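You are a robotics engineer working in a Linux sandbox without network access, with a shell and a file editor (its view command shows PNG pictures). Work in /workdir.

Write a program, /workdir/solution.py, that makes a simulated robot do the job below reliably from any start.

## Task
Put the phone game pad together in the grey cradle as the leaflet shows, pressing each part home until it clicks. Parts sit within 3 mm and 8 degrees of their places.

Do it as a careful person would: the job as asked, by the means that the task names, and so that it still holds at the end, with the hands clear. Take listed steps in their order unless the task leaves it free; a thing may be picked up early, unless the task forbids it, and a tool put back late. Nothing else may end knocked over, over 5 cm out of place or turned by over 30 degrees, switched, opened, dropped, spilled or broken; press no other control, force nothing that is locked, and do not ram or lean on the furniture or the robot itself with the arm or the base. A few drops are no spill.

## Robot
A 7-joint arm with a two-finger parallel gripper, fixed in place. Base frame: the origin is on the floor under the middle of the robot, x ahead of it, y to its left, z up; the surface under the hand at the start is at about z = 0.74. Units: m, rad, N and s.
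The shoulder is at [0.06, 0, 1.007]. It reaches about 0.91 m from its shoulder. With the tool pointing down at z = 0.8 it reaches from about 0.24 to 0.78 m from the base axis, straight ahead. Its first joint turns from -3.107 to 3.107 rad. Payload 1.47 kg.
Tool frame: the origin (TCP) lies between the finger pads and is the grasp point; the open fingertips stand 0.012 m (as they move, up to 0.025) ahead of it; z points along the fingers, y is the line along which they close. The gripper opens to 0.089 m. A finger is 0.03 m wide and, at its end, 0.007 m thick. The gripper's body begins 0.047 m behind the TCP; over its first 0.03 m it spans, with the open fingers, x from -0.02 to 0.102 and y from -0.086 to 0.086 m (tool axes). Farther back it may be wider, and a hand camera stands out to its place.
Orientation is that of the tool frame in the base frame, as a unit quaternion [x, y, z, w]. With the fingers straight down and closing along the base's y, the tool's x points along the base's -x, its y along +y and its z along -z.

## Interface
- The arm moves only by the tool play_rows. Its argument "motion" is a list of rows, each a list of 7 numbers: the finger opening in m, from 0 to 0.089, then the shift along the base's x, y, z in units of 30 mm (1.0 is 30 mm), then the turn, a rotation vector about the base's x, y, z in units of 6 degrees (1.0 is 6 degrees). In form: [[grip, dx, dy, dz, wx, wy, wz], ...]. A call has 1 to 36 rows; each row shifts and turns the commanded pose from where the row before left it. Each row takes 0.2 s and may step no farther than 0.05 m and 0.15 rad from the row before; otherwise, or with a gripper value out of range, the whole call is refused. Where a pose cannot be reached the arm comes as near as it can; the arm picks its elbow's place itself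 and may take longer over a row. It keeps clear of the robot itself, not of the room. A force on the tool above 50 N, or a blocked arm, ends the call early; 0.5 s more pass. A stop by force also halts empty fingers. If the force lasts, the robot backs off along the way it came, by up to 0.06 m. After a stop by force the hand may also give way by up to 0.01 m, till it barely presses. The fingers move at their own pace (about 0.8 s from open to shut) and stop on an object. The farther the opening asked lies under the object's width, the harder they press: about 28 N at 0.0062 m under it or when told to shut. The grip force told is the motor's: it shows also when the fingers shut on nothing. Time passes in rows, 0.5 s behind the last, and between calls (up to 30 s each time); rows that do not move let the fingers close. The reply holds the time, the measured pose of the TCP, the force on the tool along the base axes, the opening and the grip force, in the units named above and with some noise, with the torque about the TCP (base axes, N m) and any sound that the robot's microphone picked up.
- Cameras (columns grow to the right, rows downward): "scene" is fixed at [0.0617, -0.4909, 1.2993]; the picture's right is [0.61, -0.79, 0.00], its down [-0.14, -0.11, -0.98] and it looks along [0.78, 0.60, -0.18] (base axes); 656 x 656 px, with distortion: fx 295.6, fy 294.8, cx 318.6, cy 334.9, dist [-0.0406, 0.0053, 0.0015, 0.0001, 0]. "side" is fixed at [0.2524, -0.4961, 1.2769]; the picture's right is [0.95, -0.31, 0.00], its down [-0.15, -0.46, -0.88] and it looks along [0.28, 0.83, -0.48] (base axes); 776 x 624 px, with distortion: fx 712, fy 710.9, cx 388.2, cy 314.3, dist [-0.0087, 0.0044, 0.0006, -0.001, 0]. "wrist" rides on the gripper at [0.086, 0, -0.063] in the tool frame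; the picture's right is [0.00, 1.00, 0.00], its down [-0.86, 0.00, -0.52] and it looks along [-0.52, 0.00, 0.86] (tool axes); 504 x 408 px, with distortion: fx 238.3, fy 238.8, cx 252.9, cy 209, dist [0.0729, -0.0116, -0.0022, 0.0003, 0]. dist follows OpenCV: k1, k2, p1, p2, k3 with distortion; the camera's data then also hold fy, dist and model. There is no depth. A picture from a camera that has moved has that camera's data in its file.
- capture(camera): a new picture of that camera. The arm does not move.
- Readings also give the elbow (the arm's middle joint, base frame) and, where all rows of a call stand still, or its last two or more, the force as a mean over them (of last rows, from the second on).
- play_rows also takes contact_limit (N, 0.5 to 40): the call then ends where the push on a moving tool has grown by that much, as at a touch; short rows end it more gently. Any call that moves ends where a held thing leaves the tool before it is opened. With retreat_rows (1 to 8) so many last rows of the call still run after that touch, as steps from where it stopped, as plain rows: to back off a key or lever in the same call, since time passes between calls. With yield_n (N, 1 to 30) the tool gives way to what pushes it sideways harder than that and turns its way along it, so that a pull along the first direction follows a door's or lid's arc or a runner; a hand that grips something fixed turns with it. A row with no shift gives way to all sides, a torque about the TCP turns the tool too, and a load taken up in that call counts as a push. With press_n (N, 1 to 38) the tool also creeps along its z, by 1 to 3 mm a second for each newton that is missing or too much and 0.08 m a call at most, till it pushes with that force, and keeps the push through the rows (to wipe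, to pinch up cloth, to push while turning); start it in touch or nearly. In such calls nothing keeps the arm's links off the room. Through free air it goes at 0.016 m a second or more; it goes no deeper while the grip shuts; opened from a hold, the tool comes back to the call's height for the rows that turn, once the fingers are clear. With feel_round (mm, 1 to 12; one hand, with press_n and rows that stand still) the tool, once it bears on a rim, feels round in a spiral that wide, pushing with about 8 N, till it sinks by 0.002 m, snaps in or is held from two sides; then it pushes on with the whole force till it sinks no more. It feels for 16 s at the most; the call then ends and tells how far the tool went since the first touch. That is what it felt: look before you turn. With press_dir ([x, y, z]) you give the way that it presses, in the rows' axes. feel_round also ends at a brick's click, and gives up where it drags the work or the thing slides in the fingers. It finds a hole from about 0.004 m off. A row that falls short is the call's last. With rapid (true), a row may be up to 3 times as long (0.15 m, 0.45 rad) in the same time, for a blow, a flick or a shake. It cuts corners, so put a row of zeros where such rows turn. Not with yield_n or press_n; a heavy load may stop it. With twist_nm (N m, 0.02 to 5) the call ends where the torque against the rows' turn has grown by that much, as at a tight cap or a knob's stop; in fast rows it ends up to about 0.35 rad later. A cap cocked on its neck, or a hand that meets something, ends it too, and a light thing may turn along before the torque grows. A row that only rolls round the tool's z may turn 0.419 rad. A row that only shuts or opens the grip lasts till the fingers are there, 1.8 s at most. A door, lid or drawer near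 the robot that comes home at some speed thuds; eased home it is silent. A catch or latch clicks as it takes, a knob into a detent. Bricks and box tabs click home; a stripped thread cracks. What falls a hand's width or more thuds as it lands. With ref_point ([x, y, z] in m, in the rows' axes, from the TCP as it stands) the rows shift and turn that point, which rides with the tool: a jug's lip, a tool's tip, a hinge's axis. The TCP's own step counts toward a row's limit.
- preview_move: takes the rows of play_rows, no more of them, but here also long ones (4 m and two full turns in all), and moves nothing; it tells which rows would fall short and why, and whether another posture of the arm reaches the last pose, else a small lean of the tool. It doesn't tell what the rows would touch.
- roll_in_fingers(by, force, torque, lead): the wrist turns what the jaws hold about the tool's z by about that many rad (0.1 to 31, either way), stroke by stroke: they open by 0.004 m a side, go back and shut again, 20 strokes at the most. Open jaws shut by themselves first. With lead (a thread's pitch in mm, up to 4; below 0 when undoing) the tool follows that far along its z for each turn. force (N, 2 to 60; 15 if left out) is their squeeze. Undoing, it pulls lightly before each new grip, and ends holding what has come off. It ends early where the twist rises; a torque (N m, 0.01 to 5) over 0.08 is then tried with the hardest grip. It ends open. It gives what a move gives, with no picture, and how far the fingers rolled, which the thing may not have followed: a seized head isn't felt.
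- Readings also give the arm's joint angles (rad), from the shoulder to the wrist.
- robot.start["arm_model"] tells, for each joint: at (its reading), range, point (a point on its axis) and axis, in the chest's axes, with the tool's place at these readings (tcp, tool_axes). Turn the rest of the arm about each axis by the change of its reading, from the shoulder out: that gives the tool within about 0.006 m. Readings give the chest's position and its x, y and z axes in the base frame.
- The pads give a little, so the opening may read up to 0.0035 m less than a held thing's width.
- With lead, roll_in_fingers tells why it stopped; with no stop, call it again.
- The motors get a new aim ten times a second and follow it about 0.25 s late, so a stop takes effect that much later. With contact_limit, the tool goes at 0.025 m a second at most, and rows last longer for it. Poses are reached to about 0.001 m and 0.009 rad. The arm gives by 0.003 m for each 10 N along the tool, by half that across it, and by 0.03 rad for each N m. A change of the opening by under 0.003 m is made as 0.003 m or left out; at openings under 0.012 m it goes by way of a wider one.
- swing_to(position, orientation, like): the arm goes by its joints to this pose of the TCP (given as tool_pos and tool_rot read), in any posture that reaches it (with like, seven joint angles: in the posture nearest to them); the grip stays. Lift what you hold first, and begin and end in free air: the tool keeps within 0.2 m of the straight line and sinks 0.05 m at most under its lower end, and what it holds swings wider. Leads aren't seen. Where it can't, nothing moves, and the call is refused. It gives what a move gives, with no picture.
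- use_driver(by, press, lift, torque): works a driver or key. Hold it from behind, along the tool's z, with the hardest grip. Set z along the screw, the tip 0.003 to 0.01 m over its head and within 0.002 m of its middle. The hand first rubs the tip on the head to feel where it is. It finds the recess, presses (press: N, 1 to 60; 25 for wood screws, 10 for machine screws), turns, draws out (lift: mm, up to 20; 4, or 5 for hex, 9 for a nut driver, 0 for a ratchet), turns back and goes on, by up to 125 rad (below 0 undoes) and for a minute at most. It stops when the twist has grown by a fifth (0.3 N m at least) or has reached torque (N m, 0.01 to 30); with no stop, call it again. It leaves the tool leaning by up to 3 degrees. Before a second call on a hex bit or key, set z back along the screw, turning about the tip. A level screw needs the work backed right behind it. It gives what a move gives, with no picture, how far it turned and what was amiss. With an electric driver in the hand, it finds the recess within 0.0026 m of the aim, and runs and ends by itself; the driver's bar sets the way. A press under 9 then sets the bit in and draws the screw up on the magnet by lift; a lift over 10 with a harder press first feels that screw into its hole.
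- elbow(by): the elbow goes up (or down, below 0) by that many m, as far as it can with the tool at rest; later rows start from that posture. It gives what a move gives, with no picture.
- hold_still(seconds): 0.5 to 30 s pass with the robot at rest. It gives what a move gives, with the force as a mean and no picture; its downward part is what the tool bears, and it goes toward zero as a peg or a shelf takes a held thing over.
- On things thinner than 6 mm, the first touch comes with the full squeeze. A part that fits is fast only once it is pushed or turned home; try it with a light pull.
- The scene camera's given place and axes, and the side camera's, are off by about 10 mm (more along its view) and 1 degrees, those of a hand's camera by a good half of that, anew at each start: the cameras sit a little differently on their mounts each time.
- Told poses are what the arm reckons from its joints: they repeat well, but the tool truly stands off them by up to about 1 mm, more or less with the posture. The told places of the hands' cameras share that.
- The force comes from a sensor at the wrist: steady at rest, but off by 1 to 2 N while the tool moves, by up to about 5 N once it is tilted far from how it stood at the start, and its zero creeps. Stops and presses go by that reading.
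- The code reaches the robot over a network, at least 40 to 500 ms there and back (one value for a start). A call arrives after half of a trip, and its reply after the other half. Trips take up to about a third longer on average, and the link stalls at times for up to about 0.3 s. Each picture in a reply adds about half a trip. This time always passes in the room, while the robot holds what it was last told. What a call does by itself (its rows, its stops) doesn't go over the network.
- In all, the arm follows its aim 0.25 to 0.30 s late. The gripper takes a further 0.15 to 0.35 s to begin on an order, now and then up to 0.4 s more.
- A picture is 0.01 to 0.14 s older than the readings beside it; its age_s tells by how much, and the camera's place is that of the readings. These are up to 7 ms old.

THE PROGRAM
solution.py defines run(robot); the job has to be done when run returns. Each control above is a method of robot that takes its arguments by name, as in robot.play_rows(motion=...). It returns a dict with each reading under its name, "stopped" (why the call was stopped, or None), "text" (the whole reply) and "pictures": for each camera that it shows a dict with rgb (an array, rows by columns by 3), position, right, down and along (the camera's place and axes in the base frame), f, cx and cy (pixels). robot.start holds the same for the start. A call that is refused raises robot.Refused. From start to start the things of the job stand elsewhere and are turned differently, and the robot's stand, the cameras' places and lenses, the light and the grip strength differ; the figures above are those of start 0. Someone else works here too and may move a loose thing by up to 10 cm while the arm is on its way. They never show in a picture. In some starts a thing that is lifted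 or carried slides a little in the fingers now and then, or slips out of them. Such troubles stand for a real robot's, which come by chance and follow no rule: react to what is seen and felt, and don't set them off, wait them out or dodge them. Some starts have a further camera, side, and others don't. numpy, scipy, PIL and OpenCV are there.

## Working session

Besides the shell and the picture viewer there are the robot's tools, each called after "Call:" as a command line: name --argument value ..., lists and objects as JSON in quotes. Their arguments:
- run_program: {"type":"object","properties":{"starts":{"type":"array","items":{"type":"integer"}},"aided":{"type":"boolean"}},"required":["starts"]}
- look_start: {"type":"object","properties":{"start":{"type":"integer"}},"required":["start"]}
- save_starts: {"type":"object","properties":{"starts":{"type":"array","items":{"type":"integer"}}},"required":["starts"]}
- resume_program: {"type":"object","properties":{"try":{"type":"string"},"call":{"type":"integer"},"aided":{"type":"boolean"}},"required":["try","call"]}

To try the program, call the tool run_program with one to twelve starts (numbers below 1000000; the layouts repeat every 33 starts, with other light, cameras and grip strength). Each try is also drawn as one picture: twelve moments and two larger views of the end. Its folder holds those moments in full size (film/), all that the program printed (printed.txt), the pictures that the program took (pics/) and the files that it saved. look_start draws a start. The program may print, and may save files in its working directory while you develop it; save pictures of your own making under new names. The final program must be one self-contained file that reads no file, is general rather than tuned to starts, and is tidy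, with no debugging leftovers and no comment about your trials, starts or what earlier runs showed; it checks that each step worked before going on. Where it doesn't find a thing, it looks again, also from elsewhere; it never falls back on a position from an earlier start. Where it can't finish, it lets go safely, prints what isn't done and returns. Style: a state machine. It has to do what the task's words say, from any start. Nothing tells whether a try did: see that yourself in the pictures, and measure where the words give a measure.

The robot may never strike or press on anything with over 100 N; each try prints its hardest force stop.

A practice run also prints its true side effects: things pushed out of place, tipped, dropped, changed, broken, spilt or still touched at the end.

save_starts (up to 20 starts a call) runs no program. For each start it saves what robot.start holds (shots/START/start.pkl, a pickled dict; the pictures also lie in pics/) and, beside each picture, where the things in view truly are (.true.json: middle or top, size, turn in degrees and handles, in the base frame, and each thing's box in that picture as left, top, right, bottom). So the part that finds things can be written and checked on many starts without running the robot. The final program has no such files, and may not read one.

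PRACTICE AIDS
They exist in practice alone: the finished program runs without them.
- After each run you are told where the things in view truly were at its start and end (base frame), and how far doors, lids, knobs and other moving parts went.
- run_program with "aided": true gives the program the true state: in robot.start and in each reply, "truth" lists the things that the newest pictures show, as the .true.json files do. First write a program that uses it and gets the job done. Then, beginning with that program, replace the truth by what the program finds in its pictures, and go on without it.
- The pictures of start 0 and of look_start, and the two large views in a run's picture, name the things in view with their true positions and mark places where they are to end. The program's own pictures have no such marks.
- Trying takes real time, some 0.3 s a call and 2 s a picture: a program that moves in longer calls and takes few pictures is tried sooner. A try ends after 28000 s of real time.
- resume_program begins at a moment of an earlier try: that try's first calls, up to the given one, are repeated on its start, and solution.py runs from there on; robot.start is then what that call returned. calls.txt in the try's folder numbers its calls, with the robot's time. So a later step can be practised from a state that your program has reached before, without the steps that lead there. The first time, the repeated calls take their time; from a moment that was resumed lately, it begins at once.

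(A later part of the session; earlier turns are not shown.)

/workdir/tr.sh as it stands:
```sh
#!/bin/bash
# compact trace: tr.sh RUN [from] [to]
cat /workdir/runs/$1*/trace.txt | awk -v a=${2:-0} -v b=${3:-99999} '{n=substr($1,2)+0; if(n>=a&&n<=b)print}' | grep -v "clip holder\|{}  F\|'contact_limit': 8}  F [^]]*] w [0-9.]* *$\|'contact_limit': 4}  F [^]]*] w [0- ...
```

```bash
cd /workdir; cat src/h_job.py
```

```text
# ---------------------------------------------------------------- the job

# Views of the cradle for the calibration: yaw against the pad frame and slant in degrees, distance
CALIBRATION_VIEWS = [(180, 10, 0.16), (180, 62, 0.17), (240, 35, 0.17), (120, 62, 0.17),
                     (60, 62, 0.17), (0, 10, 0.16), (0, 62, 0.17), (-60, 35, 0.17)]
BENCH_AREA = grid(np.arange(-0.45, 0.42, SEARCH_PITCH), np.arange(-0.345, 0.27, SEARCH_PITCH))
SEARCH_ORDER = [SHELL, COVER, BOARD, CELL, CLIP, KEY, STICK, CAP, MOTOR, RED_BUTTON, *BUTTONS.values()]
PARENTS = {MOTOR: SHELL, CELL: SHELL, BOARD: SHELL, COVER: SHELL, STICK: BOARD, SHELL: CRADLE}
PLATE = 11.8 * MM  # the top of the cradle's plate
HOVER = 22 * MM
PUSHES = (10, 16, 24)
LEAST_MERIT = 0.65  # of a fit that counts as a sighting
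MOST_SETBACKS = 12  # in one step; the whole job may have three times as many
MOST_DETOURS = 8    # so often a part may be moved elsewhere than to its seat before that counts as a setback
DEGENERATE = (ValueError, cv2.error)  # raised where a picture leaves nothing to fit


class State(Enum):
    CALIBRATE = auto()
    SURVEY = auto()
    LOCATE = auto()
    DRAW_NEAR = auto()
    SLIDE = auto()
    PICK = auto()
    CARRY = auto()
    SET_DOWN = auto()
    STAND_UP = auto()
    SEAT = auto()
    INSPECT = auto()
    PRESS = auto()
    ADVANCE = auto()
    RECOVER = auto()
    FINISH = auto()
    DONE = auto()


class Job:
    """The state machine. Each state is a method that does its work and gives the next state."""

    def __init__(self, robot):
        self.robot = robot
        self.arm = Arm(robot)
        self.pilot = Pilot(self.arm)
        self.pad = self.grey = None
        self.fixtures, self.seated, self.loose = [], [], []
        self.surveys = self.all_setbacks = 0
        self.begin_step()

    def begin_step(self):
        self.part = None      # the part for this step, where it was last seen
        self.plan = None
        self.hold = None      # the tool's pose in the frame of the part, while it is held
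        self.askew = 0        # how far the part may have failed to swing round as the jaws shut
        self.origin = None    # the tool's pose where the part was taken
        self.socket = None    # the pose in which the held part is to end, as last seen
        self.failed = []      # tool poses of grasps that came to nothing
        self.bumps = []       # what the fingers have met
        self.doubts = []      # places where the part was sought in vain
        self.pressed = False  # whether the part has been pressed in vain as it now lies
        self.wary = False     # whether there has been a setback since the last survey
        self.setbacks = self.misses = self.detours = 0
        self.arm.sounds.clear()

    def run(self, state=State.CALIBRATE):
        while state is not State.DONE:
            try:
                state = getattr(self, state.name.lower())()
            except (Setback, self.robot.Refused, *DEGENERATE) as setback:
                print(f"{state.name.lower()} ({self.kind.name}): {setback}")
                self.setbacks += 1
                self.all_setbacks += 1
                state = State.RECOVER if self.patience > -4 else State.DONE
        left = [step.kind.name for step in STEPS[len(self.seated):]]
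        print("Not done: " + ", ".join(left) if left else "The game pad is put together.")

    # ---- what is known

    @property
    def step(self):
        return STEPS[min(len(self.seated), len(STEPS) - 1)]

    @property
    def kind(self):
        return self.step.kind

    @property
    def others(self):
        return self.fixtures + self.seated + self.loose

    @property
    def assembly(self):
        """The pad frame as the shell has it, which has a little play in the cradle."""
        return self.seated[0].pose @ inverse(STEPS[0].seat) if self.seated else self.pad

    @property
    def seat_pose(self):
        return self.assembly @ self.step.seat

    @property
    def berths(self):
        """Where the part may be put: in its seat, and the lying clip also in its holder."""
        stands = self.kind is CLIP and tilt_of(self.part.pose) > 45 * DEG
        return [Thing(CRADLE, self.seat_pose)] + [thing for thing in self.fixtures if stands and thing.kind is HOLDER]

    @property
    def patience(self):
        """How many more setbacks are borne."""
        return min(MOST_SETBACKS - self.setbacks, 3 * MOST_SETBACKS - self.all_setbacks)

    @property
    def latched(self):
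        return self.arm.sounds[-1:] == ["snap"]

    @property
    def proud(self):
        """How high the held part stands over its socket."""
        return self.arm.tool[2, 3] - (self.socket @ self.hold)[2, 3]

    def misfit(self):
        """The part's pose in the frame of its seat, and how far it is turned from a way round that fits."""
        offset = inverse(self.seat_pose) @ self.part.pose
        return offset, wrap(yaw_of(offset), 2 * np.pi / self.kind.turns) if self.kind.turns else 0

    def in_seat(self):
        offset, twist = self.misfit()
        return np.linalg.norm(offset[:2, 3]) < 2 * MM and offset[2, 3] < (2 if self.kind is SHELL else 5) * MM \
            and tilt_of(offset) < 8 * DEG and abs(twist) < 5 * DEG

    def by_seat(self):
        offset, twist = self.misfit()
        return np.linalg.norm(offset[:2, 3]) < 0.035 and tilt_of(offset) < 30 * DEG and abs(twist) < 60 * DEG

    def holding(self):
        return self.hold is not None and self.arm.opening > self.plan.grasp.width - 4.5 * MM

    def check_grip(self):
        if not self.holding():
            raise Setback("it slipped out of the fingers")

    def airspace(self):
        lying = [self.part] if self.part and self.hold is None else []
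        return Relief(self.pad, self.others + lying, CLUTTER)

    def terrain(self, points):
        """Where a part above each of the points would lie."""
        return Relief(self.pad, self.fixtures[:1] + self.seated).drop(points)

    def planner(self):
        return Planner(self.arm.kinematics, self.pad, self.others + self.bumps)

    def travel(self, target):
        load = np.zeros((0, 3)) if self.hold is None else apply(inverse(self.hold), self.kind.solid.skin)
        self.pilot.travel(target, self.airspace(), load)

    # ---- looking

    def see(self, point, reach, slant, **wishes):
        self.arm.grip = WIDEST
        self.travel(self.pilot.viewpoint(point, reach, slant * DEG, self.airspace(), **wishes))
        return self.arm.look()

    def place_cradle(self, pad, doubt=0.0):
        """Takes this for the pad frame; the leaflet stands somewhere behind it."""
        self.pad = pad
        self.fixtures = [Thing(CRADLE, pad)] + [Thing(LEAFLET, pad @ shift(x, -doubt) @ LEAFLET_STAND)
                                                for x in (-0.09, 0.09)]

    def interpret(self, views):
        """The part's pose in close views and its merit; off the bench it may lie at any slant."""
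        kind, covers, centre = self.kind, solids(self.others), middle(self.part)
        evidences = [Evidence(view, self.grey, self.others) for view in views]
        place = self.terrain(centre)
        if place[2] < self.pad[2, 3] + CARD and centre[2] < self.pad[2, 3] + CLUTTER:
            return refine(kind, place, evidences, covers)
        believed = examine(kind, self.part.pose, views, covers)
        fits = [Fit(believed.pose, merit(kind.solid, believed, evidences) + 0.35)]
        if believed.support < 0.8:
            resting = refine(kind, place, evidences, covers)
            slanted = examine(kind, resting.pose, views, covers)
            fits += [resting, Fit(slanted.pose, merit(kind.solid, slanted, evidences) + 0.25)]
        return max(fits, key=lambda entry: entry.support)

    def measure(self):
        """Updates the part's pose from two close views, and from two more if these leave doubt."""
        kind, radius, sights = self.kind, self.kind.solid.radius, []
        needed = LEAST_MERIT + self.wary * (0.1 if kind is SHELL else 0.3)
        for _ in range(2):
            centre, top, views = middle(self.part), self.part.pose[:3, 2], []
            for slant in (20, 45):
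                views.append(self.see(centre, 0.13 + radius / 2, slant, radius=radius, unlike=sights))
                sights.append(unit(centre - views[-1].eye))
            T, rating = self.interpret(views)
            self.part = Thing(kind, T @ kind.flip if kind in TWO_ENDED and T[:3, 2] @ top < -0.2 else T)
            if np.linalg.norm((middle(self.part) - centre)[:2]) > 7 * MM:
                sights, doubtful = [], rating >= LEAST_MERIT
            else:
                doubtful = LEAST_MERIT / 2 < rating < needed
            if not doubtful:
                break
        if rating < needed:
            self.part = None
            self.doubts.append(centre)
            raise Setback("it is not where it was expected")

    def sight_seat(self, view, covers):
        """The seat as this view has it, which cancels the arm's own error."""
        sigma = [MM, MM, LOCKED, LOCKED, LOCKED, 0.005]
        drift = fit(CRADLE.solid, self.pad, [view], sigma, covers=covers + solids(self.seated)).pose @ inverse(self.pad)
        for parent in self.seated:
            if parent.kind is PARENTS.get(self.kind, COVER):
                rest = solids(thing for thing in self.seated if thing is not parent)
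                found = fit(parent.kind.solid, drift @ parent.pose, [view], np.multiply(sigma, 0.4),
                            reaches=(2, 1.5), covers=covers + rest + solids(self.fixtures[:1]))
                drift = found.pose @ inverse(parent.pose)
        return drift @ self.seat_pose

    # ---- touching

    def touch(self, point):
        """Brings the shut fingertips down on a point till they bear on it."""
        target = self.planner().push(point)
        self.travel(shift(z=HOVER) @ target)
        self.arm.set_grip(0)
        if not self.arm.move(shift(z=-0.008) @ target, stride=0.002, contact_limit=2):
            self.rise()
            raise Setback("the fingertips met nothing")
        self.arm.press(4)

    def push_home(self, forces):
        """Presses harder and harder till the part clicks."""
        for force in forces:
            if not self.latched:
                self.arm.press(force, yield_n=1.5)

    def insert(self, socket, depth, feel=False):
        """Lowers the part into a socket, feeling for it if asked; tells whether it came within that depth."""
        arm, target = self.arm, socket @ self.hold

        def entered():
            offset = arm.tool[:3, 3] - target[:3, 3]
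            return self.latched or (-3 * MM < offset[2] < depth and np.linalg.norm(offset[:2]) < 3.5 * MM)

        arm.sounds.clear()
        arm.go(shift(z=HOVER - 2 * MM) @ target)
        arm.move(shift(z=-0.004) @ target, stride=0.002, contact_limit=2)
        for _ in range(6):
            height = arm.tool[2, 3]
            self.push_home([5])
            if entered() or arm.tool[2, 3] > height - MM:
                break
        self.check_grip()
        if feel and not entered():
            arm.press(10, feel_round=2.5)
            self.push_home([5])
        return entered()

    def thread(self, depth, sink, forces=()):
        """Feels for the clip's slot across it, where the camera judges least well, and then along it.

        The clip is in when it clicks under the forces, or stands by `sink` lower than on the rim.
        """
        places, levels = [self.socket @ shift(y=count * 1.3 * MM) for count in (0, 1, -1, 2, -2, 3, -3)], []
        for place in places:
            low = self.insert(place, depth)
            levels.append(self.proud)
            if low:
                self.push_home(forces)
                if self.latched or not forces:
                    return True
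            if np.ptp(levels) > 1.3 * MM:
                return any(self.insert(places[np.argmin(levels)] @ shift(along * MM), max(depth, max(levels) - sink))
                           for along in (0, 0.8, -0.8))
        return False

    def conclude(self, went_in, spare):
        """Lets go of a part that went in, and draws back one that did not."""
        self.arm.ease()
        self.check_grip()
        if not went_in:
            self.misses += 1
            self.rise(HOVER)
            raise Setback("it did not go in")
        self.let_go(spare)

    def rise(self, height=0.035):
        target = shift(z=height) @ self.arm.aim
        if self.arm.move(target):
            self.arm.go(target)

    def let_go(self, spare):
        if self.hold is not None:
            self.part, self.hold = Thing(self.kind, self.arm.tool @ inverse(self.hold)), None
        self.arm.set_grip(max(self.arm.opening, self.plan.grasp.width) + spare)
        self.rise(0.07 if self.kind is CLIP else 0.035)

    def take_back(self):
        self.plan = Plan(self.plan.grasp, self.origin @ inverse(self.hold), None)
        return State.CARRY

    def end_detour(self):
        self.detours += 1
        if self.detours > MOST_DETOURS or self.patience < 0:
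            raise Setback("it has not got to its seat")
        return State.LOCATE

    # ---- the states

    def calibrate(self):
        """Finds the cradle from afar, then works out the hand camera's mount from views of it."""
        cameras = sorted(self.robot.start["pictures"])
        camera = cameras[self.setbacks % len(cameras)]
        self.place_cradle(spot_cradle(View(self.robot.capture(camera=camera)["pictures"][camera])).pose, 0.04)
        self.arm.mount = np.eye(4)
        views = [self.see(self.pad[:3, 3], 0.26, 15, facing=yaw_of(self.pad) + np.pi)]
        seen = [fit_cradle(views[0], self.pad, 0.07, 6 * DEG)]
        if seen[0].support < 0.3:
            raise Setback("the cradle was not found")
        self.place_cradle(shift(*seen[0].pose[:2, 3], BENCH_HEIGHT) @ turn(z=yaw_of(seen[0].pose)))
        self.touch(self.pad[:3, 3] + PLATE * UP)
        height = self.arm.tool[2, 3] - fingertip(0) - PLATE
        self.arm.ease()
        self.rise()
        for yaw, slant, reach in CALIBRATION_VIEWS:
            views.append(self.see(self.pad[:3, 3] + 0.012 * UP, reach, slant, facing=yaw_of(self.pad) + yaw * DEG))
            seen.append(fit_cradle(views[-1], self.pad, 0.03, 3 * DEG))
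        self.arm.mount, pad, support = calibrate(views, seen, height)
        if support < 0.6:
            raise Setback("the views of the cradle disagree")
        self.place_cradle(pad)
        for view in views:
            view.pose = view.pose @ self.arm.mount
        self.grey = cradle_grey(views, pad)
        return State.SURVEY

    def survey(self):
        """Looks over the whole bench, each time from other places, and finds all loose parts."""
        self.loose, self.wary, known = [], False, [self.part] if self.part else []
        stagger = 0.03 * (0, 1, -1)[self.surveys % 3]
        self.surveys += 1
        xs = np.linspace(0.33, -0.33, 4) + stagger
        views = [self.see(apply(self.pad, (x, y - stagger / 2, 0)), 0.25, 15, aside=30 * DEG)
                 for y, row in ((0.17, xs), (0, xs[::-1]), (-0.18, xs)) for x in row]
        evidences = [Evidence(view, self.grey, self.fixtures[:1] + self.seated + known) for view in views]
        terrain, last = self.terrain(apply(self.pad, BENCH_AREA)), find_leaflet(evidences, self.pad)
        self.fixtures = [thing for thing in self.fixtures if thing.kind is not LEAFLET] + [last]
        for kind in sorted([step.kind for step in STEPS[len(self.seated + known):]], key=SEARCH_ORDER.index):
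            for evidence in evidences:
                evidence.explain(last.kind.solid, last.pose)
            doubts = self.doubts if kind is self.kind else ()
            last = Thing(kind, find(kind, evidences, terrain, doubts).pose)
            self.loose.append(last)
            if kind is CELL:
                self.fixtures[1:-1] = find_holder(last, evidences)
        return State.LOCATE

    def locate(self):
        """Measures the part for this step from close by and plans how to take it."""
        if self.part is None:
            self.part = self.loose.pop([thing.kind for thing in self.loose].index(self.kind))
        self.measure()
        if self.in_seat() and not self.pressed:
            return State.ADVANCE if self.kind is SHELL else State.PRESS
        planner = self.planner()
        self.plan = planner.direct(self.part, self.berths, self.failed)
        if self.plan is None and self.kind is not BOARD:
            self.plan = planner.staged(self.part, self.berths, self.failed)
        if self.plan:
            return State.PICK
        if self.by_seat():
            return State.SLIDE
        if self.kind in LARGE and self.bumps:
            self.bumps = []
            raise Setback("there is no way to take it")
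        return State.DRAW_NEAR

    def draw_near(self):
        """Moves a part that cannot be taken where it lies to a better place with the shut fingertips."""
        arm, planner, self.bumps = self.arm, self.planner(), []
        target, pull = planner.tug(self.part) if self.kind in LARGE else planner.shove(self.part)
        arm.grip = 0
        self.travel(shift(z=min(self.kind.solid.high[2], 0.018) + 0.015) @ target)
        arm.move(target, stride=0.002, contact_limit=2)
        arm.move(shift(z=pull[2]) @ arm.aim, shift(*pull) @ arm.aim, stride=0.004, contact_limit=15)
        self.part = Thing(self.kind, shift(*0.9 * (arm.tool - target)[:2, 3]) @ self.part.pose)
        self.rise()
        return self.end_detour()

    def slide(self):
        """Draws a part that lies by its seat and cannot be taken over that seat, under the shut fingertips."""
        arm, solid, start, self.bumps = self.arm, self.kind.solid, self.part.pose, []
        way, twist = (apply(self.seat_pose, solid.centre) - middle(self.part)) * (1, 1, 0), -self.misfit()[1]
        goal, beyond = (shift(*share * way) @ about_middle(solid, start, turn(z=share * twist)) for share in (1, 1.5))
        self.touch(apply(start, solid.centre * (1, 1, 2)))
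        arm.move(beyond @ inverse(start) @ arm.aim, stride=2 * MM, press_n=3, press_dir=[0, 0, -1])  # the tips slip
        arm.ease()
        self.rise()
        self.part = Thing(self.kind, goal)
        return self.end_detour()

    def pick(self):
        """Goes above the part, makes sure that it is still there, and takes it."""
        arm, grasp, solid = self.arm, self.plan.grasp, self.kind.solid
        self.failed.append(grasp.tool)
        arm.grip = min(WIDEST, grasp.opening + 0.025)
        self.travel(shift(z=0.03) @ grasp.tool)
        view = arm.look()
        found = fit(solid, self.part.pose, [view], level_sigma(self.kind, self.part.pose, MM),
                    covers=solids(self.others))
        if found.support < 0.2 or distance(found.pose, self.part.pose) > 2.5 * MM:
            found = best_match(solid, [self.part.pose], [Evidence(view, self.grey, self.others)])
            if found.share < 0.3 and self.setbacks < 2:
                raise Setback("it has moved")
        target = found.pose @ inverse(self.part.pose) @ grasp.tool
        self.part = Thing(self.kind, found.pose)
        arm.set_grip(grasp.opening)
        arm.move(shift(z=0.012) @ target, contact_limit=8)
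        if not arm.reading["stopped"]:
            arm.move(target, stride=0.004, contact_limit=4, rest=1)
        if distance(arm.tool, target) > 2.5 * MM:
            self.bumps += under_fingers(arm.tool, arm.opening)
            self.rise()
            raise Setback("the fingers met something")
        if self.kind is BOARD and grasp.width < 2 * SOCKET * MM:
            arm.press(3)
        arm.set_grip(0)
        if not grasp.width - 4.5 * MM < arm.opening < grasp.opening - SPARE + 2 * MM:
            self.let_go(SPARE)
            raise Setback("the fingers did not close on it")
        error = inverse(target) @ arm.tool
        self.hold, self.askew = hold_of(grasp) @ shift(error[0, 3], 0, error[2, 3]), grasp.askew
        self.origin, self.pressed = arm.tool, False
        return State.CARRY

    def carry(self):
        """Takes the part above its goal and looks how it now sits in the fingers."""
        arm = self.arm
        self.travel(shift(z=HOVER) @ self.plan.goal @ self.hold)
        view = arm.look()
        self.check_grip()
        found = find_carried(self.kind, view.tool @ inverse(self.hold), view, self.askew)
        self.hold, self.askew = inverse(found.pose) @ view.tool, 0
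        covers = [(self.kind.solid, found.pose)]
        if self.plan.berth is CRADLE:
            way_round = pose(rotation=(inverse(self.seat_pose) @ self.plan.goal)[:3, :3])
            self.socket = self.sight_seat(view, covers) @ way_round
            return State.SEAT
        if self.plan.berth is HOLDER:
            self.socket, support = track_holder(self.plan.goal, view, covers)
            if support < 0.5:
                raise Setback("its holder is not where it was")
            self.fixtures[1:-1] = [Thing(HOLDER, self.socket)]
            return State.STAND_UP
        return State.SET_DOWN

    def set_down(self):
        """Lowers the part until it touches the bench and lets it go, drawing one that stands on edge over."""
        arm, goal = self.arm, self.plan.goal
        arm.move(shift(z=-0.008) @ goal @ self.hold, stride=0.003, contact_limit=2)
        if all(abs(abs(goal[2, 2]) - abs(rest[2, 2])) > 0.03 for rest in self.kind.rests):
            back = -unit(arm.tool[:3, 2] * (1, 1, 0))
            arm.move(shift(*(1.5 * back - 0.5 * UP) * MM) @ arm.aim, stride=MM)
            arm.grip = self.plan.grasp.width + 3 * MM
            arm.move(shift(*3 * MM * back) @ arm.aim, stride=0.6 * MM)
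        self.let_go(SPARE)
        return self.end_detour()

    def stand_up(self):
        """Stands the clip in its holder, where it can be taken from above."""
        self.conclude(self.thread(3.5 * MM, 9 * MM), SPARE)
        return self.end_detour()

    def seat(self):
        """Lowers the part into its seat and presses it until it clicks."""
        kind = self.kind
        depth = kind.drop + (2.8 + 0.8 * min(self.misses, 2)) * MM
        went_in = self.thread(depth, 1.3 * MM, PUSHES) if kind is CLIP else self.insert(self.socket, depth, feel=True)
        if went_in and kind is not SHELL and not kind.drop:
            self.push_home(PUSHES)
        toppled = self.setbacks or self.detours or tilt_of(self.part.pose) > 45 * DEG
        if kind in TWO_ENDED and toppled and went_in and not self.latched and self.proud < MM:
            print(f"The {kind.name} went home without a click, so it is tried the other way up.")
            self.arm.ease()
            self.rise(HOVER)
            self.hold = kind.flip @ self.hold
            return self.take_back()
        self.conclude(went_in, kind.release)
        return State.ADVANCE if self.latched else State.INSPECT

    def inspect(self):
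        """Looks at a part that was let go without a click."""
        self.measure()
        if not self.in_seat():
            raise Setback("it does not lie in its seat")
        return State.ADVANCE if self.kind is SHELL else State.PRESS

    def press(self):
        """Presses a part that lies in its seat home with the shut fingertips."""
        top = apply(self.seat_pose, self.kind.solid.centre * (1, 1, 2))
        self.touch(top)
        self.push_home([*PUSHES, 32])
        self.arm.ease()
        proud = self.arm.tool[2, 3] - fingertip(0) - top[2]
        self.rise()
        if self.latched:
            return State.ADVANCE
        self.pressed = True
        if proud < -2.5 * MM:
            self.part = None
            raise Setback("the seat is empty")
        if self.kind in TWO_ENDED:
            self.part = Thing(self.kind, self.part.pose @ self.kind.flip)
            raise Setback("it did not click, so it is tried the other way up")
        if proud > 0.7 * MM:
            raise Setback("it did not click")
        print(f"The {self.kind.name} sits fully home, though no click was heard.")
        return State.ADVANCE

    def advance(self):
        """Books the part as seated and turns to the next step."""
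        home = self.seat_pose
        if self.kind is SHELL:
            home = shift(*self.part.pose[:2, 3], home[2, 3]) @ turn(z=yaw_of(self.part.pose))
        self.seated.append(Thing(self.kind, home))
        self.begin_step()
        return State.LOCATE if len(self.seated) < len(STEPS) else State.FINISH

    def recover(self):
        """Chooses where to take up the work again; a part that keeps missing its seat is put back."""
        self.wary = True
        if self.hold is not None and not self.holding():
            offset = inverse(self.seat_pose) @ self.arm.tool @ inverse(self.hold)
            self.part = Thing(self.kind, self.seat_pose) if np.linalg.norm(offset[:2, 3]) < 0.01 else None
            self.hold = None
        if self.hold is not None and self.patience > -2:
            return self.take_back() if self.setbacks % 2 == 0 or self.patience < 0 else State.CARRY
        if self.patience < 0:
            return State.FINISH
        if self.grey is None:
            return State.CALIBRATE
        crowded = self.bumps and self.setbacks % 3 == 0
        return State.LOCATE if self.part and not crowded else State.SURVEY

    def finish(self):
        """Puts down whatever is still held and takes the hand clear."""
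        arm = self.arm
        if self.holding():
            arm.move(shift(z=-0.15) @ arm.aim, stride=0.005, contact_limit=2)
            self.let_go(SPARE)
        arm.move(shift(z=0.08) @ arm.aim)
        return State.DONE


def run(robot):
    Job(robot).run()
```

View /workdir/runs/031_start524451/film.png

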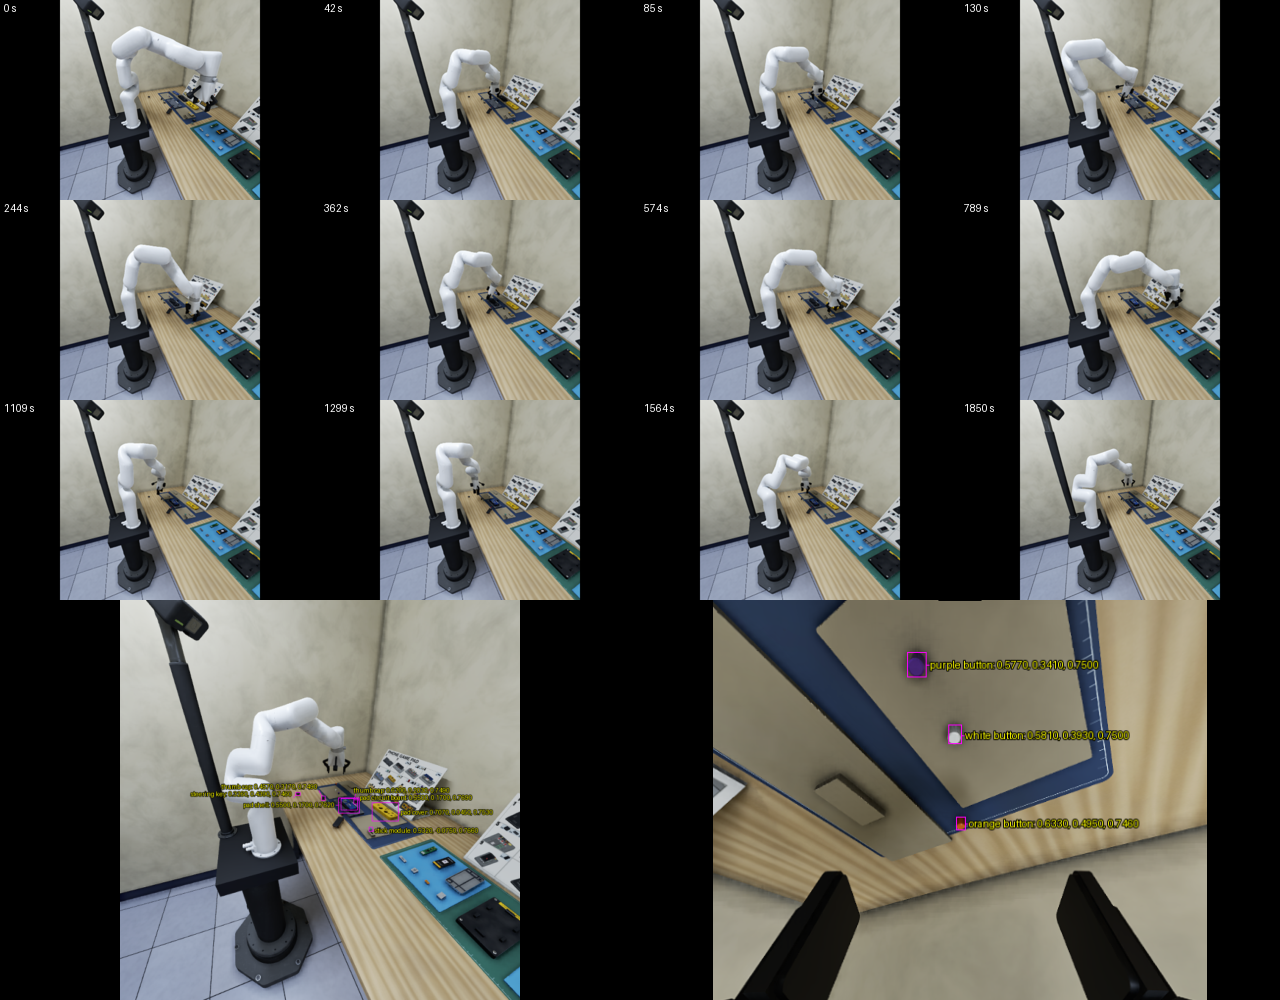

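```bash
cd /workdir; cat t28.py; cat lg.py; cat mk.py; cat exp/log.py; cat t60.py
```

```text
exec(open('data.py').read())
import sys
log,sn,st=runviews(sys.argv[1]); V=[e['view'] for e in log if 'view' in e and int(sys.argv[2])<=e['n']<=int(sys.argv[3])]
sheet([full(v,s=float(sys.argv[5]) if len(sys.argv)>5 else 0.8) for v in V],int(sys.argv[4]),labels=[f'{v.n} {v.state}' for v in V])
"""lg.py RUN from to [name]: raw replies"""
import os,sys; os.environ['OMP_NUM_THREADS']='1'
exec(open('/workdir/data.py').read())
log,sn,st=runviews(sys.argv[1]); J=snapat(sn,int(sys.argv[2])+1); nm=sys.argv[4] if len(sys.argv)>4 else J.kind.name; P=inverse(J.pad)
for e in log:
    if int(sys.argv[2])<=e['n']<=int(sys.argv[3]):
        r=e['reply']; tr=[((apply(P,t['centre'])*1000).round().astype(int).tolist(),round(t['yaw']-yaw_of(J.pad)/DEG),t['tilt']) for t in r.get('truth') or [] if nm.split()[-1 if 'butt' not in nm else 0] in t['name']]
        print(e['n'],e['state'][:4],e['name'][:4],e['args'].get('motion',''),*([r['opening'],r['gripper_force'],(np.array(r['contact_force'])@J.pad[:3,:3]).round(1),(apply(P,r['tool_pos'])*1000).round(1),(r['stopped'] or '')[:50],r.get('heard','')] if 'opening' in r else []),tr)
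"""dev: python mk.py [final] [resume RUN CALL] [exp/file.py ...] [NAME=value ...] -> solution.py"""
import sys,glob,pickle,zlib,base64
a=sys.argv[1:]
s=''.join(open(f).read() for f in sorted(glob.glob('/workdir/src/*.py')))
if 'final' not in a:
    s+=open('/workdir/exp/log.py').read()
    if 'resume' in a:
        run,call=a[a.index('resume')+1:][:2]
        d=glob.glob(f'/workdir/runs/{run}*')[0]; log,sn,st=pickle.load(open(d+'/log.pkl','rb'))
        n,name,data=[x for x in sn if x[0]==int(call)][-1]
        s+=f'\nRESUME={base64.b64encode(zlib.compress(data))!r}\nRESUME_N={n}\nRESUME_STATE={name!r}\n'; print(d,n,name)
    s+='\n'+''.join(x+'\n' for x in a if '=' in x)+''.join(open(x).read() for x in a if x.endswith('.py'))
compile(s,'solution.py','exec'); open('/workdir/solution.py','w').write(s)


# ---- dev tail: logs calls, pictures and fits
import pickle, time, traceback, zlib
_LOG=[]; _TR=[]; MAX_CALLS=950; MAX_CPU=900; STOP_AT=99; RESUME_N=0
def _t(*a): _TR.append(f'[{_R.n} t{_R.last["t"]:.0f}] '+' '.join(str(x) for x in a))
class _Proxy:
    def __init__(s,r): s.r=r; s.start=r.start; s.Refused=r.Refused; s.n=0; s.last=r.start
    def __getattr__(s,name):
        f=getattr(s.r,name)
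        def call(**k):
            r=f(**k); s.n+=1; s.last=r if 't' in r else s.last
            e={kk:v for kk,v in r.items() if kk not in('pictures','text')}
            pic=r['pictures'].get(k.get('camera')) if name=='capture' else None
            _LOG.append(dict(n=s.n,name=name,args={kk:(v if kk!='motion' else len(v)) for kk,v in k.items()},reply=e,pic=pic,state=_J.state,step=len(_J.seated),mount=_J.arm.mount))
            if name=='swing_to': _t('  swing',np.round(k['like'],1),'held' if _J.hold is not None else '')
            if name=='capture' or not(r['stopped'] or r.get('heard') or set(k)-{'motion'} or len(k['motion'])==1):
                if r.get('heard'): _t('    heard in capture',r['heard'])
            elif _J.state in('seat','press','set_down','stand_up','draw_near','slide') or r.get('stopped') or r.get('heard') or (_J.state=='pick' and name=='play_rows'):
                d=''
                if _J.state in('seat','press','stand_up') and _J.plan is not None:
                    tool=pose(r['tool_pos'],Rotation.from_quat(r['tool_rot']).as_matrix())
                    ref=_J.socket@_J.hold if _J.state!='press' and _J.hold is not None else _J.seat_pose
                    d=((tool[:3,3]-ref[:3,3])@_J.pad[:3,:3]*1000).round(1)
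                _t('   ',{kk:v for kk,v in k.items() if kk not in('motion','press_dir','position','orientation','like')},d,'F',(np.array(r['contact_force'])@(_J.pad if _J.pad is not None else np.eye(4))[:3,:3]).round(1),'w',r['opening'],(r['stopped'] or '').replace('the force on the tool changed by as much as','lim')[:70],r.get('heard',''))
            return r
        return call
def _P(T): 
    L=inverse(_J.pad)@T; return f'{(L[:3,3]*1000).round(1)} y{yaw_of(L)/DEG:.1f} t{tilt_of(L)/DEG:.1f}'
def _wrap_state(name):
    f=getattr(Job,name)
    def g(self):
        if _R.n-RESUME_N>MAX_CALLS or time.process_time()>MAX_CPU or len(self.seated)>=STOP_AT: print('WATCHDOG',name); return State.DONE
        self.state=name; t0=time.process_time(); _t(name.upper(),len(self.seated),self.kind.name)
        _SN.append((_R.n,name,pickle.dumps(_snap(self))))
        try: return f(self)
        except Exception as e:
            _t('  !!',repr(e)[:150]); raise
        finally:
            if name=='calibrate' and self.grey is not None: _t('  pad',self.pad[:3,3].round(4),round(yaw_of(self.pad)/DEG,2),'mount',(self.arm.mount[:3,3]*1000).round(1))
            if name=='locate' and self.plan and self.part:
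                g_=self.plan.grasp; H=hold_of(g_); T2=self.plan.goal@H
                _t('  at',_P(self.part.pose),'plan','home' if self.plan.berth is CRADLE else ('HOLDER ' if self.plan.berth else 'BENCH ')+_P(self.plan.goal),f'w{g_.width*1000:.0f}/{g_.opening*1000:.0f} l{g_.lean/DEG:.0f}>{np.arctan2(-T2[2,0],-T2[2,2])/DEG:.0f}',(apply(H,(0,0,fingertip(g_.width)))*1000).round(1),f'cpu{time.process_time()-t0:.0f}')
    setattr(Job,name,g)
_KINDS={k.name:k for k in [*SEARCH_ORDER,CRADLE,LEAFLET,HOLDER,BUMP]}; _SN=[]
def _snap(J):
    def enc(v):
        if isinstance(v,Thing): return ('T',v.kind.name,v.pose)
        if isinstance(v,Plan): return ('P',{n:np.array(v.grasp[n]) for n in GRASP.names},v.goal,v.berth and v.berth.name)
        if isinstance(v,View): return None
        if isinstance(v,list): return [enc(x) for x in v if not isinstance(x,View)]
        return v
    return {k:enc(v) for k,v in J.__dict__.items() if k not in('robot','arm','pilot')},{k:v for k,v in J.arm.__dict__.items() if k not in('robot','reading','kinematics')}
def _unsnap(J,data):
    def dec(v):
        if isinstance(v,tuple) and v and isinstance(v[0],str) and v[0]=='T': return Thing(_KINDS[v[1]],v[2])
        if isinstance(v,tuple) and v and isinstance(v[0],str) and v[0]=='P':
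            g=np.zeros(1,GRASP)
            for n in v[1]: g[n]=v[1][n]
            return Plan(g.view(np.recarray)[0],v[2],CRADLE if v[3] is True else _KINDS.get(v[3]))
        if isinstance(v,list): return [dec(x) for x in v]
        return v
    a,b=pickle.loads(data); J.__dict__.update({k:dec(v) for k,v in a.items()}); J.arm.__dict__.update(b)
for _s in State:
    if _s is not State.DONE: _wrap_state(_s.name.lower())
_fit=fit; _refine=refine; _find=find; _depth=[0]
def fit(solid,guess,views,*a,**k):
    f=_fit(solid,guess,views,*a,**k)
    if not _depth[0] and _J.state not in('calibrate',):
        c=solid.centre; name=[n for n,kk in _KINDS.items() if kk.solid is solid]
        _t('    fit',name,((apply(f.pose,c)-apply(guess,c))@_J.pad[:3,:3]*1000).round(2),(rotation_between(guess,f.pose)@_J.pad[:3,:3]/DEG).round(1),round(f.support,2))
    return f
def refine(*a,**k):
    _depth[0]+=1
    try: f=_refine(*a,**k)
    finally: _depth[0]-=1
    _t('    refine',_P(f.pose),round(f.support,2)); return f
_examine=examine
def examine(*a,**k):
    _depth[0]+=1
    try: f=_examine(*a,**k)
    finally: _depth[0]-=1
    _t('    examine',_P(f.pose),round(f.support,2)); return f
def find(kind,*a,**k):
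    m=_find(kind,*a,**k); _t('    find',kind.name,round(m.share,2),_P(m.pose)); return m
np.set_printoptions(suppress=True,linewidth=200)
def run(robot):
    global _R,_J
    _R=_Proxy(robot); _J=Job(_R); _J.state=''
    try:
        if 'RESUME' in globals():
            import base64
            _unsnap(_J,zlib.decompress(base64.b64decode(RESUME))); _R.n=RESUME_N; _J.run(State[RESUME_STATE.upper()])
        else: _J.run()
    except Exception: print(traceback.format_exc()[-1200:])
    finally:
        print('calls',_R.n,'t',round(_R.last['t']),'cpu',round(time.process_time()),'MB',__import__('resource').getrusage(0).ru_maxrss//1024)
        open('trace.txt','w').write('\n'.join(_TR)+'\n')
        pickle.dump((_LOG,_SN,{k:v for k,v in robot.start.items() if k!='pictures'}),open('log.pkl','wb'))
"""replan at the PICK snapshot N: t60.py RUN N ..."""
import os,sys,time; os.environ['OMP_NUM_THREADS']='1'
exec(open('data.py').read())
log,sn,st=runviews(sys.argv[1])
for n in map(int,sys.argv[2:]):
    J=snapat(sn,n); t=time.time(); P=Planner(Kinematics(st),J.pad,J.fixtures+J.seated+J.loose+J.bumps)
    seat=J.seated[0].pose@inverse(STEPS[0].seat)@STEPS[len(J.seated)].seat if J.seated else J.pad@STEPS[0].seat
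    b=[Thing(CRADLE,seat)]; p=P.direct(J.part,b,J.failed); how='direct'
    if p is None and J.part.kind is not BOARD: p=P.staged(J.part,b,J.failed); how='staged'
    g=p and p.grasp
    print(n,J.part.kind.name,p and (how,f'w{g.width*1000:.0f}/{g.opening*1000:.0f} l{g.lean/DEG:.0f} c{g.cost:.1f}',(apply(hold_of(g),(0,0,fingertip(g.width)))*1000).round(1)),round(time.time()-t))
```

```bash
cd /workdir; W=400 ./tr.sh 031_start524451 300 348 | cut -c1-330; grep -n "" runs/031_start524451/trace.txt | sed -n '/^[0-9]*:\[348\]/,/^[0-9]*:\[373\]/p' | grep find | cut -c1-120; for d in runs/031*; do echo $d $(grep -c " snap" $d/trace.txt) $(grep -c " pop" $d/trace.txt); done
```

```text
 | examine [-0.5 0.1 28.2] y-0.9 t0.4 0.85
[301] PRESS 4 board | c2 [-1.2 -0.2 27.5] F [-0.4 0.2 0.8] LIM  | p4} [-1.1 0.2 27.3] F [-0.7 0.6 3.2] | p10 [-1.4 0.7 27. ] F [-0.3 0.3 9.1] | p16 [-1.5 0.4 25.9] F [0.7 -1.4 14.4] snap | p2 [-0.4 -1.7 26.2] F [0. 1.6 2.1] 
[310] ADVANCE 4 board
[310] LOCATE 5 stick module | refine [-133. 25.3 4. ] y100.4 t0.0 1.46 | at [-133. 25.3 4. ] y100.4 t0.0 plan home w15/23 l0>0 [0. -0. 4.4] cpu6
[315] PICK 5 stick module | fit stick module [0. 0.16 -0. ] [0. 0. 0.1] 0.88
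[322] CARRY 5 stick module | fit stick module [0.4 -0.15 0. ] [-0. -0. -1.] 0.84 | fit stick module [0.07 -0.14 0.3 ] [-0. -0. -0.5] 0.82 | fit cradle [0.24 0.15 -0. ] [-0. -0. -0.] 0.84 | fit board [0.31 0.06 0. ] [-0. -0. -0.5] 0.75
[325] SEAT 5 stick module | c2 [0.3 -0.1 1.7] F [-0.2 0.2 0.5] LIM  | p5 [-0. 0.4 1.4] F [-0.3 0.1 4.8] | p10 [-0.3 0.7 1.6] F [0.5 -3.4 11.2] | p16 [-0.4 0.5 1.4] F [0.1 -1.5 14.6] | p24 [-0.2 0.1 -1.5] F [0.1 -2.7 23.5] snap | p2 [0.2 -0.7 -0.7] F [-1.2 1.4 2.8] 
[334] ADVANCE 5 stick module
[334] LOCATE 6 stick module | refine [353. -23. -0.] y104.1 t0.0 1.38 | at [353. -23. -0.] y104.1 t0.0 plan home w15/23 l0>0 [-0. 0. 4.4] cpu7
[339] PICK 6 stick module | fit stick module [-0.14 -0.31 0. ] [-0. -0. -0.2] 0.84
[347] CARRY 6 stick module | !! Setback('stopped in row 12: the held thing left the tool; the commanded pose is now the measured one')
[348] RECOVER 6 stick module
[348] SURVEY 6 stick module

runs/031_start177488 16 0
runs/031_start393677 16 0
runs/031_start45846 17 1
runs/031_start469372 16 0
runs/031_start499721 16 0
runs/031_start524451 5 0
runs/031_start726460 16 0
runs/031_start759424 16 0
runs/031_start857298 16 0
runs/031_start883084 16 0
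runs/031_start888151 16 0
runs/031_start933406 16 0
```

```bash
cd /workdir; cat data.py; python lg.py 031_start524451 344 374 stick | cut -c1-260; python t28.py 031_start524451 349 372 4 0.8
```

```text
"""dev: datasets of e4"""
exec(open('/workdir/dev.py').read())
import glob
STARTS=[9,21,2,16,24,26,31,7,1,3,22,12]
def dataset(s):
    f=sorted(glob.glob(f'/workdir/runs/01[12]_start{s}/log.pkl'))[-1]
    log,info,start=pickle.load(open(f,'rb')); return log,info,start
def mkview(e,mount=np.eye(4)):
    tag,pic,tool,op,tr=e[:5]; v=View(pic); v.tool=tool; v.pose=tool@CAMERA_IN_TOOL@mount; v.covers=[(fingers(op),tool)]; v.tag=tag; v.truth=tr; return v
CAL=pickle.load(open('/workdir/calib.pkl','rb'))
TRUTHKIND={'pad shell':SHELL,'rumble motor':MOTOR,'pouch cell':CELL,'pad circuit board':BOARD,'stick module':STICK,'pad cover':COVER,'steering key':KEY,'thumb cap':CAP,'red button':RED_BUTTON,**{k+' button':v for k,v in BUTTONS.items()}}
def views_of(s):
    log,info,st=dataset(s); mount,pad,_=CAL[s]; return [mkview(e,mount) for e in log],pad,st
def survey_set(name):
    d=pickle.load(open(f'/workdir/sv/{name}.pkl','rb')); V=[]
    for e in d['views']:
        v=View.__new__(View); v.__dict__.update(e); v.rgb=v.rgb.astype(np.float32); v.covers=[(fingers(WIDEST),v.tool)]; V.append(v)
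    d['views']=V; d['seated']=[Thing(KINDS[n],T) for n,T in d['seated']]; return d
def survey_names(): return sorted(f.split('/')[-1][:-4] for f in glob.glob('/workdir/sv/*.pkl'))
def halves(names):
    import sys,subprocess,os
    if len(sys.argv)>1: return [n for n in names if any(n==a or (a.endswith('*') and n.startswith(a[:-1])) for a in sys.argv[1:])]
    ps=[subprocess.Popen([sys.executable,sys.argv[0],*names[k::2]],stdout=subprocess.PIPE,stderr=subprocess.STDOUT,text=True,env={**os.environ,'OMP_NUM_THREADS':'1'}) for k in (0,1)]
    for p in ps: print(p.communicate()[0],end='')
    return []
def close_set(name):
    out=pickle.load(open(f'/workdir/cv/{name}.pkl','rb'))
    for d in out:
        V=[]
        for e in d['views']:
            v=View.__new__(View); v.__dict__.update(e); v.rgb=v.rgb.astype(np.float32); v.covers=[(fingers(WIDEST),v.tool)]; V.append(v)
        d['views']=V; d['kind']=KINDS[d['kind']]; d['others']=[Thing(KINDS[n],T) for n,T in d['others']]
    return out
def close_names(): return sorted(f.split('/')[-1][:-4] for f in glob.glob('/workdir/cv/*.pkl') if len(pickle.load(open(f,'rb'))))
def short(k): return k.name.split()[-1][:4] if 'butt' not in k.name else k.name[:3]
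344 pick play 1 0.0231 0.2 [-0.6  0.6 -0.1] [352.9 -23.4  59.2]   [([-21, -9, 37], 0, 0), ([353, -23, 9], 194, 0)]
345 pick play 1 0.0231 0.1 [-0.3  0.5  0.2] [353.  -23.2  40.8]   [([-21, -9, 37], 0, 0), ([353, -23, 9], 194, 0)]
346 pick play 4 0.0231 0.1 [-0.2  0.5  0.1] [353.5 -22.9  29.9]   [([-21, -9, 37], 0, 0), ([353, -23, 9], 194, 0)]
347 pick play 1 0.0147 27.9 [-0.4  0.3 -0. ] [353.5 -22.9  30. ]   [([-21, -9, 37], 0, 0), ([353, -23, 9], 194, 0)]
348 carr play 13 0.0 21.7 [-0.7  0.1  0.2] [198.4 -16.2  67.1] stopped in row 12: the held thing left the tool; t  [([-21, -9, 37], 0, 0), ([245, -18, 26], 247, 0)]
349 surv play 9 0.0888 0.2 [-0.2  0.3  0.2] [330.5 168.  157.1]   [([-21, -9, 37], 0, 0), ([245, -18, 26], 247, 0)]
350 surv capt  [([-21, -9, 37], 0, 0), ([245, -18, 26], 247, 0)]
351 surv play 8 0.0888 0.0 [-0.4  0.2  0.4] [109.4 167.6 157.9]   [([-21, -9, 37], 0, 0), ([245, -18, 26], 247, 0)]
352 surv capt  [([-21, -9, 37], 0, 0), ([245, -18, 26], 247, 0)]
353 surv play 8 0.0888 0.0 [-0.6  0.2  0.3] [-109.   167.3  157.2]   [([-21, -9, 37], 0, 0), ([245, -18, 26], 247, 0)]
354 surv capt  [([-21, -9, 37], 0, 0), ([245, -18, 26], 247, 0)]
355 surv play 8 0.0888 0.1 [-0.5  0.2  0.6] [-318.5  128.1  151.3]   [([-21, -9, 37], 0, 0), ([245, -18, 26], 247, 0)]
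356 surv capt  [([-21, -9, 37], 0, 0), ([245, -18, 26], 247, 0)]
357 surv play 6 0.0888 0.0 [-0.5  0.3 -0. ] [-328.4   -2.2  156.9]   [([-21, -9, 37], 0, 0), ([245, -18, 26], 247, 0)]
358 surv capt  [([-21, -9, 37], 0, 0), ([245, -18, 26], 247, 0)]
359 surv play 8 0.0888 0.1 [-0.6  0.4  0.1] [-108.7   -1.6  157.1]   [([-21, -9, 37], 0, 0), ([245, -18, 26], 247, 0)]
360 surv capt  [([-21, -9, 37], 0, 0), ([245, -18, 26], 247, 0)]
361 surv play 8 0.0888 0.0 [-0.4  0.   0.2] [111.5  -2.5 157.8]   [([-21, -9, 37], 0, 0), ([245, -18, 26], 247, 0)]
362 surv capt  [([-21, -9, 37], 0, 0), ([245, -18, 26], 247, 0)]
363 surv play 8 0.0888 0.0 [-0.5  0.1 -0. ] [331.8  -2.2 157.1]   [([-21, -9, 37], 0, 0), ([245, -18, 26], 247, 0)]
364 surv capt  [([-21, -9, 37], 0, 0), ([245, -18, 26], 247, 0)]
365 surv play 9 0.0888 0.1 [-0.8  0.2 -0.2] [ 332.3 -180.5  157.5]   [([-21, -9, 37], 0, 0), ([245, -18, 26], 247, 0)]
366 surv capt  [([-21, -9, 37], 0, 0), ([245, -18, 26], 247, 0)]
367 surv play 11 0.0888 0.0 [-0.4  0.3 -0. ] [ 112.2 -178.3  157.5]   [([-21, -9, 37], 0, 0), ([245, -18, 26], 247, 0)]
368 surv capt  [([-21, -9, 37], 0, 0), ([245, -18, 26], 247, 0)]
369 surv play 8 0.0888 0.1 [-0.6  0.5 -0.2] [-108.2 -178.4  156.7]   [([-21, -9, 37], 0, 0), ([245, -18, 26], 247, 0)]
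370 surv capt  [([-21, -9, 37], 0, 0), ([245, -18, 26], 247, 0)]
371 surv play 8 0.0888 0.0 [-0.4  0.8 -0.2] [-328.3 -178.3  156.8]   [([-21, -9, 37], 0, 0), ([245, -18, 26], 247, 0)]
372 surv capt  [([-21, -9, 37], 0, 0), ([245, -18, 26], 247, 0)]
373 loca play 12 0.0888 0.1 [-0.5  0.5  0.2] [ 27.6 -11.9 118.9]   [([-21, -9, 37], 0, 0), ([245, -18, 26], 247, 0)]
374 loca play 12 0.0888 0.1 [-0.1  0.3 -0.2] [418.2 169.8  75.1]   [([-21, -9, 37], 0, 0), ([245, -18, 26], 247, 0)]
```

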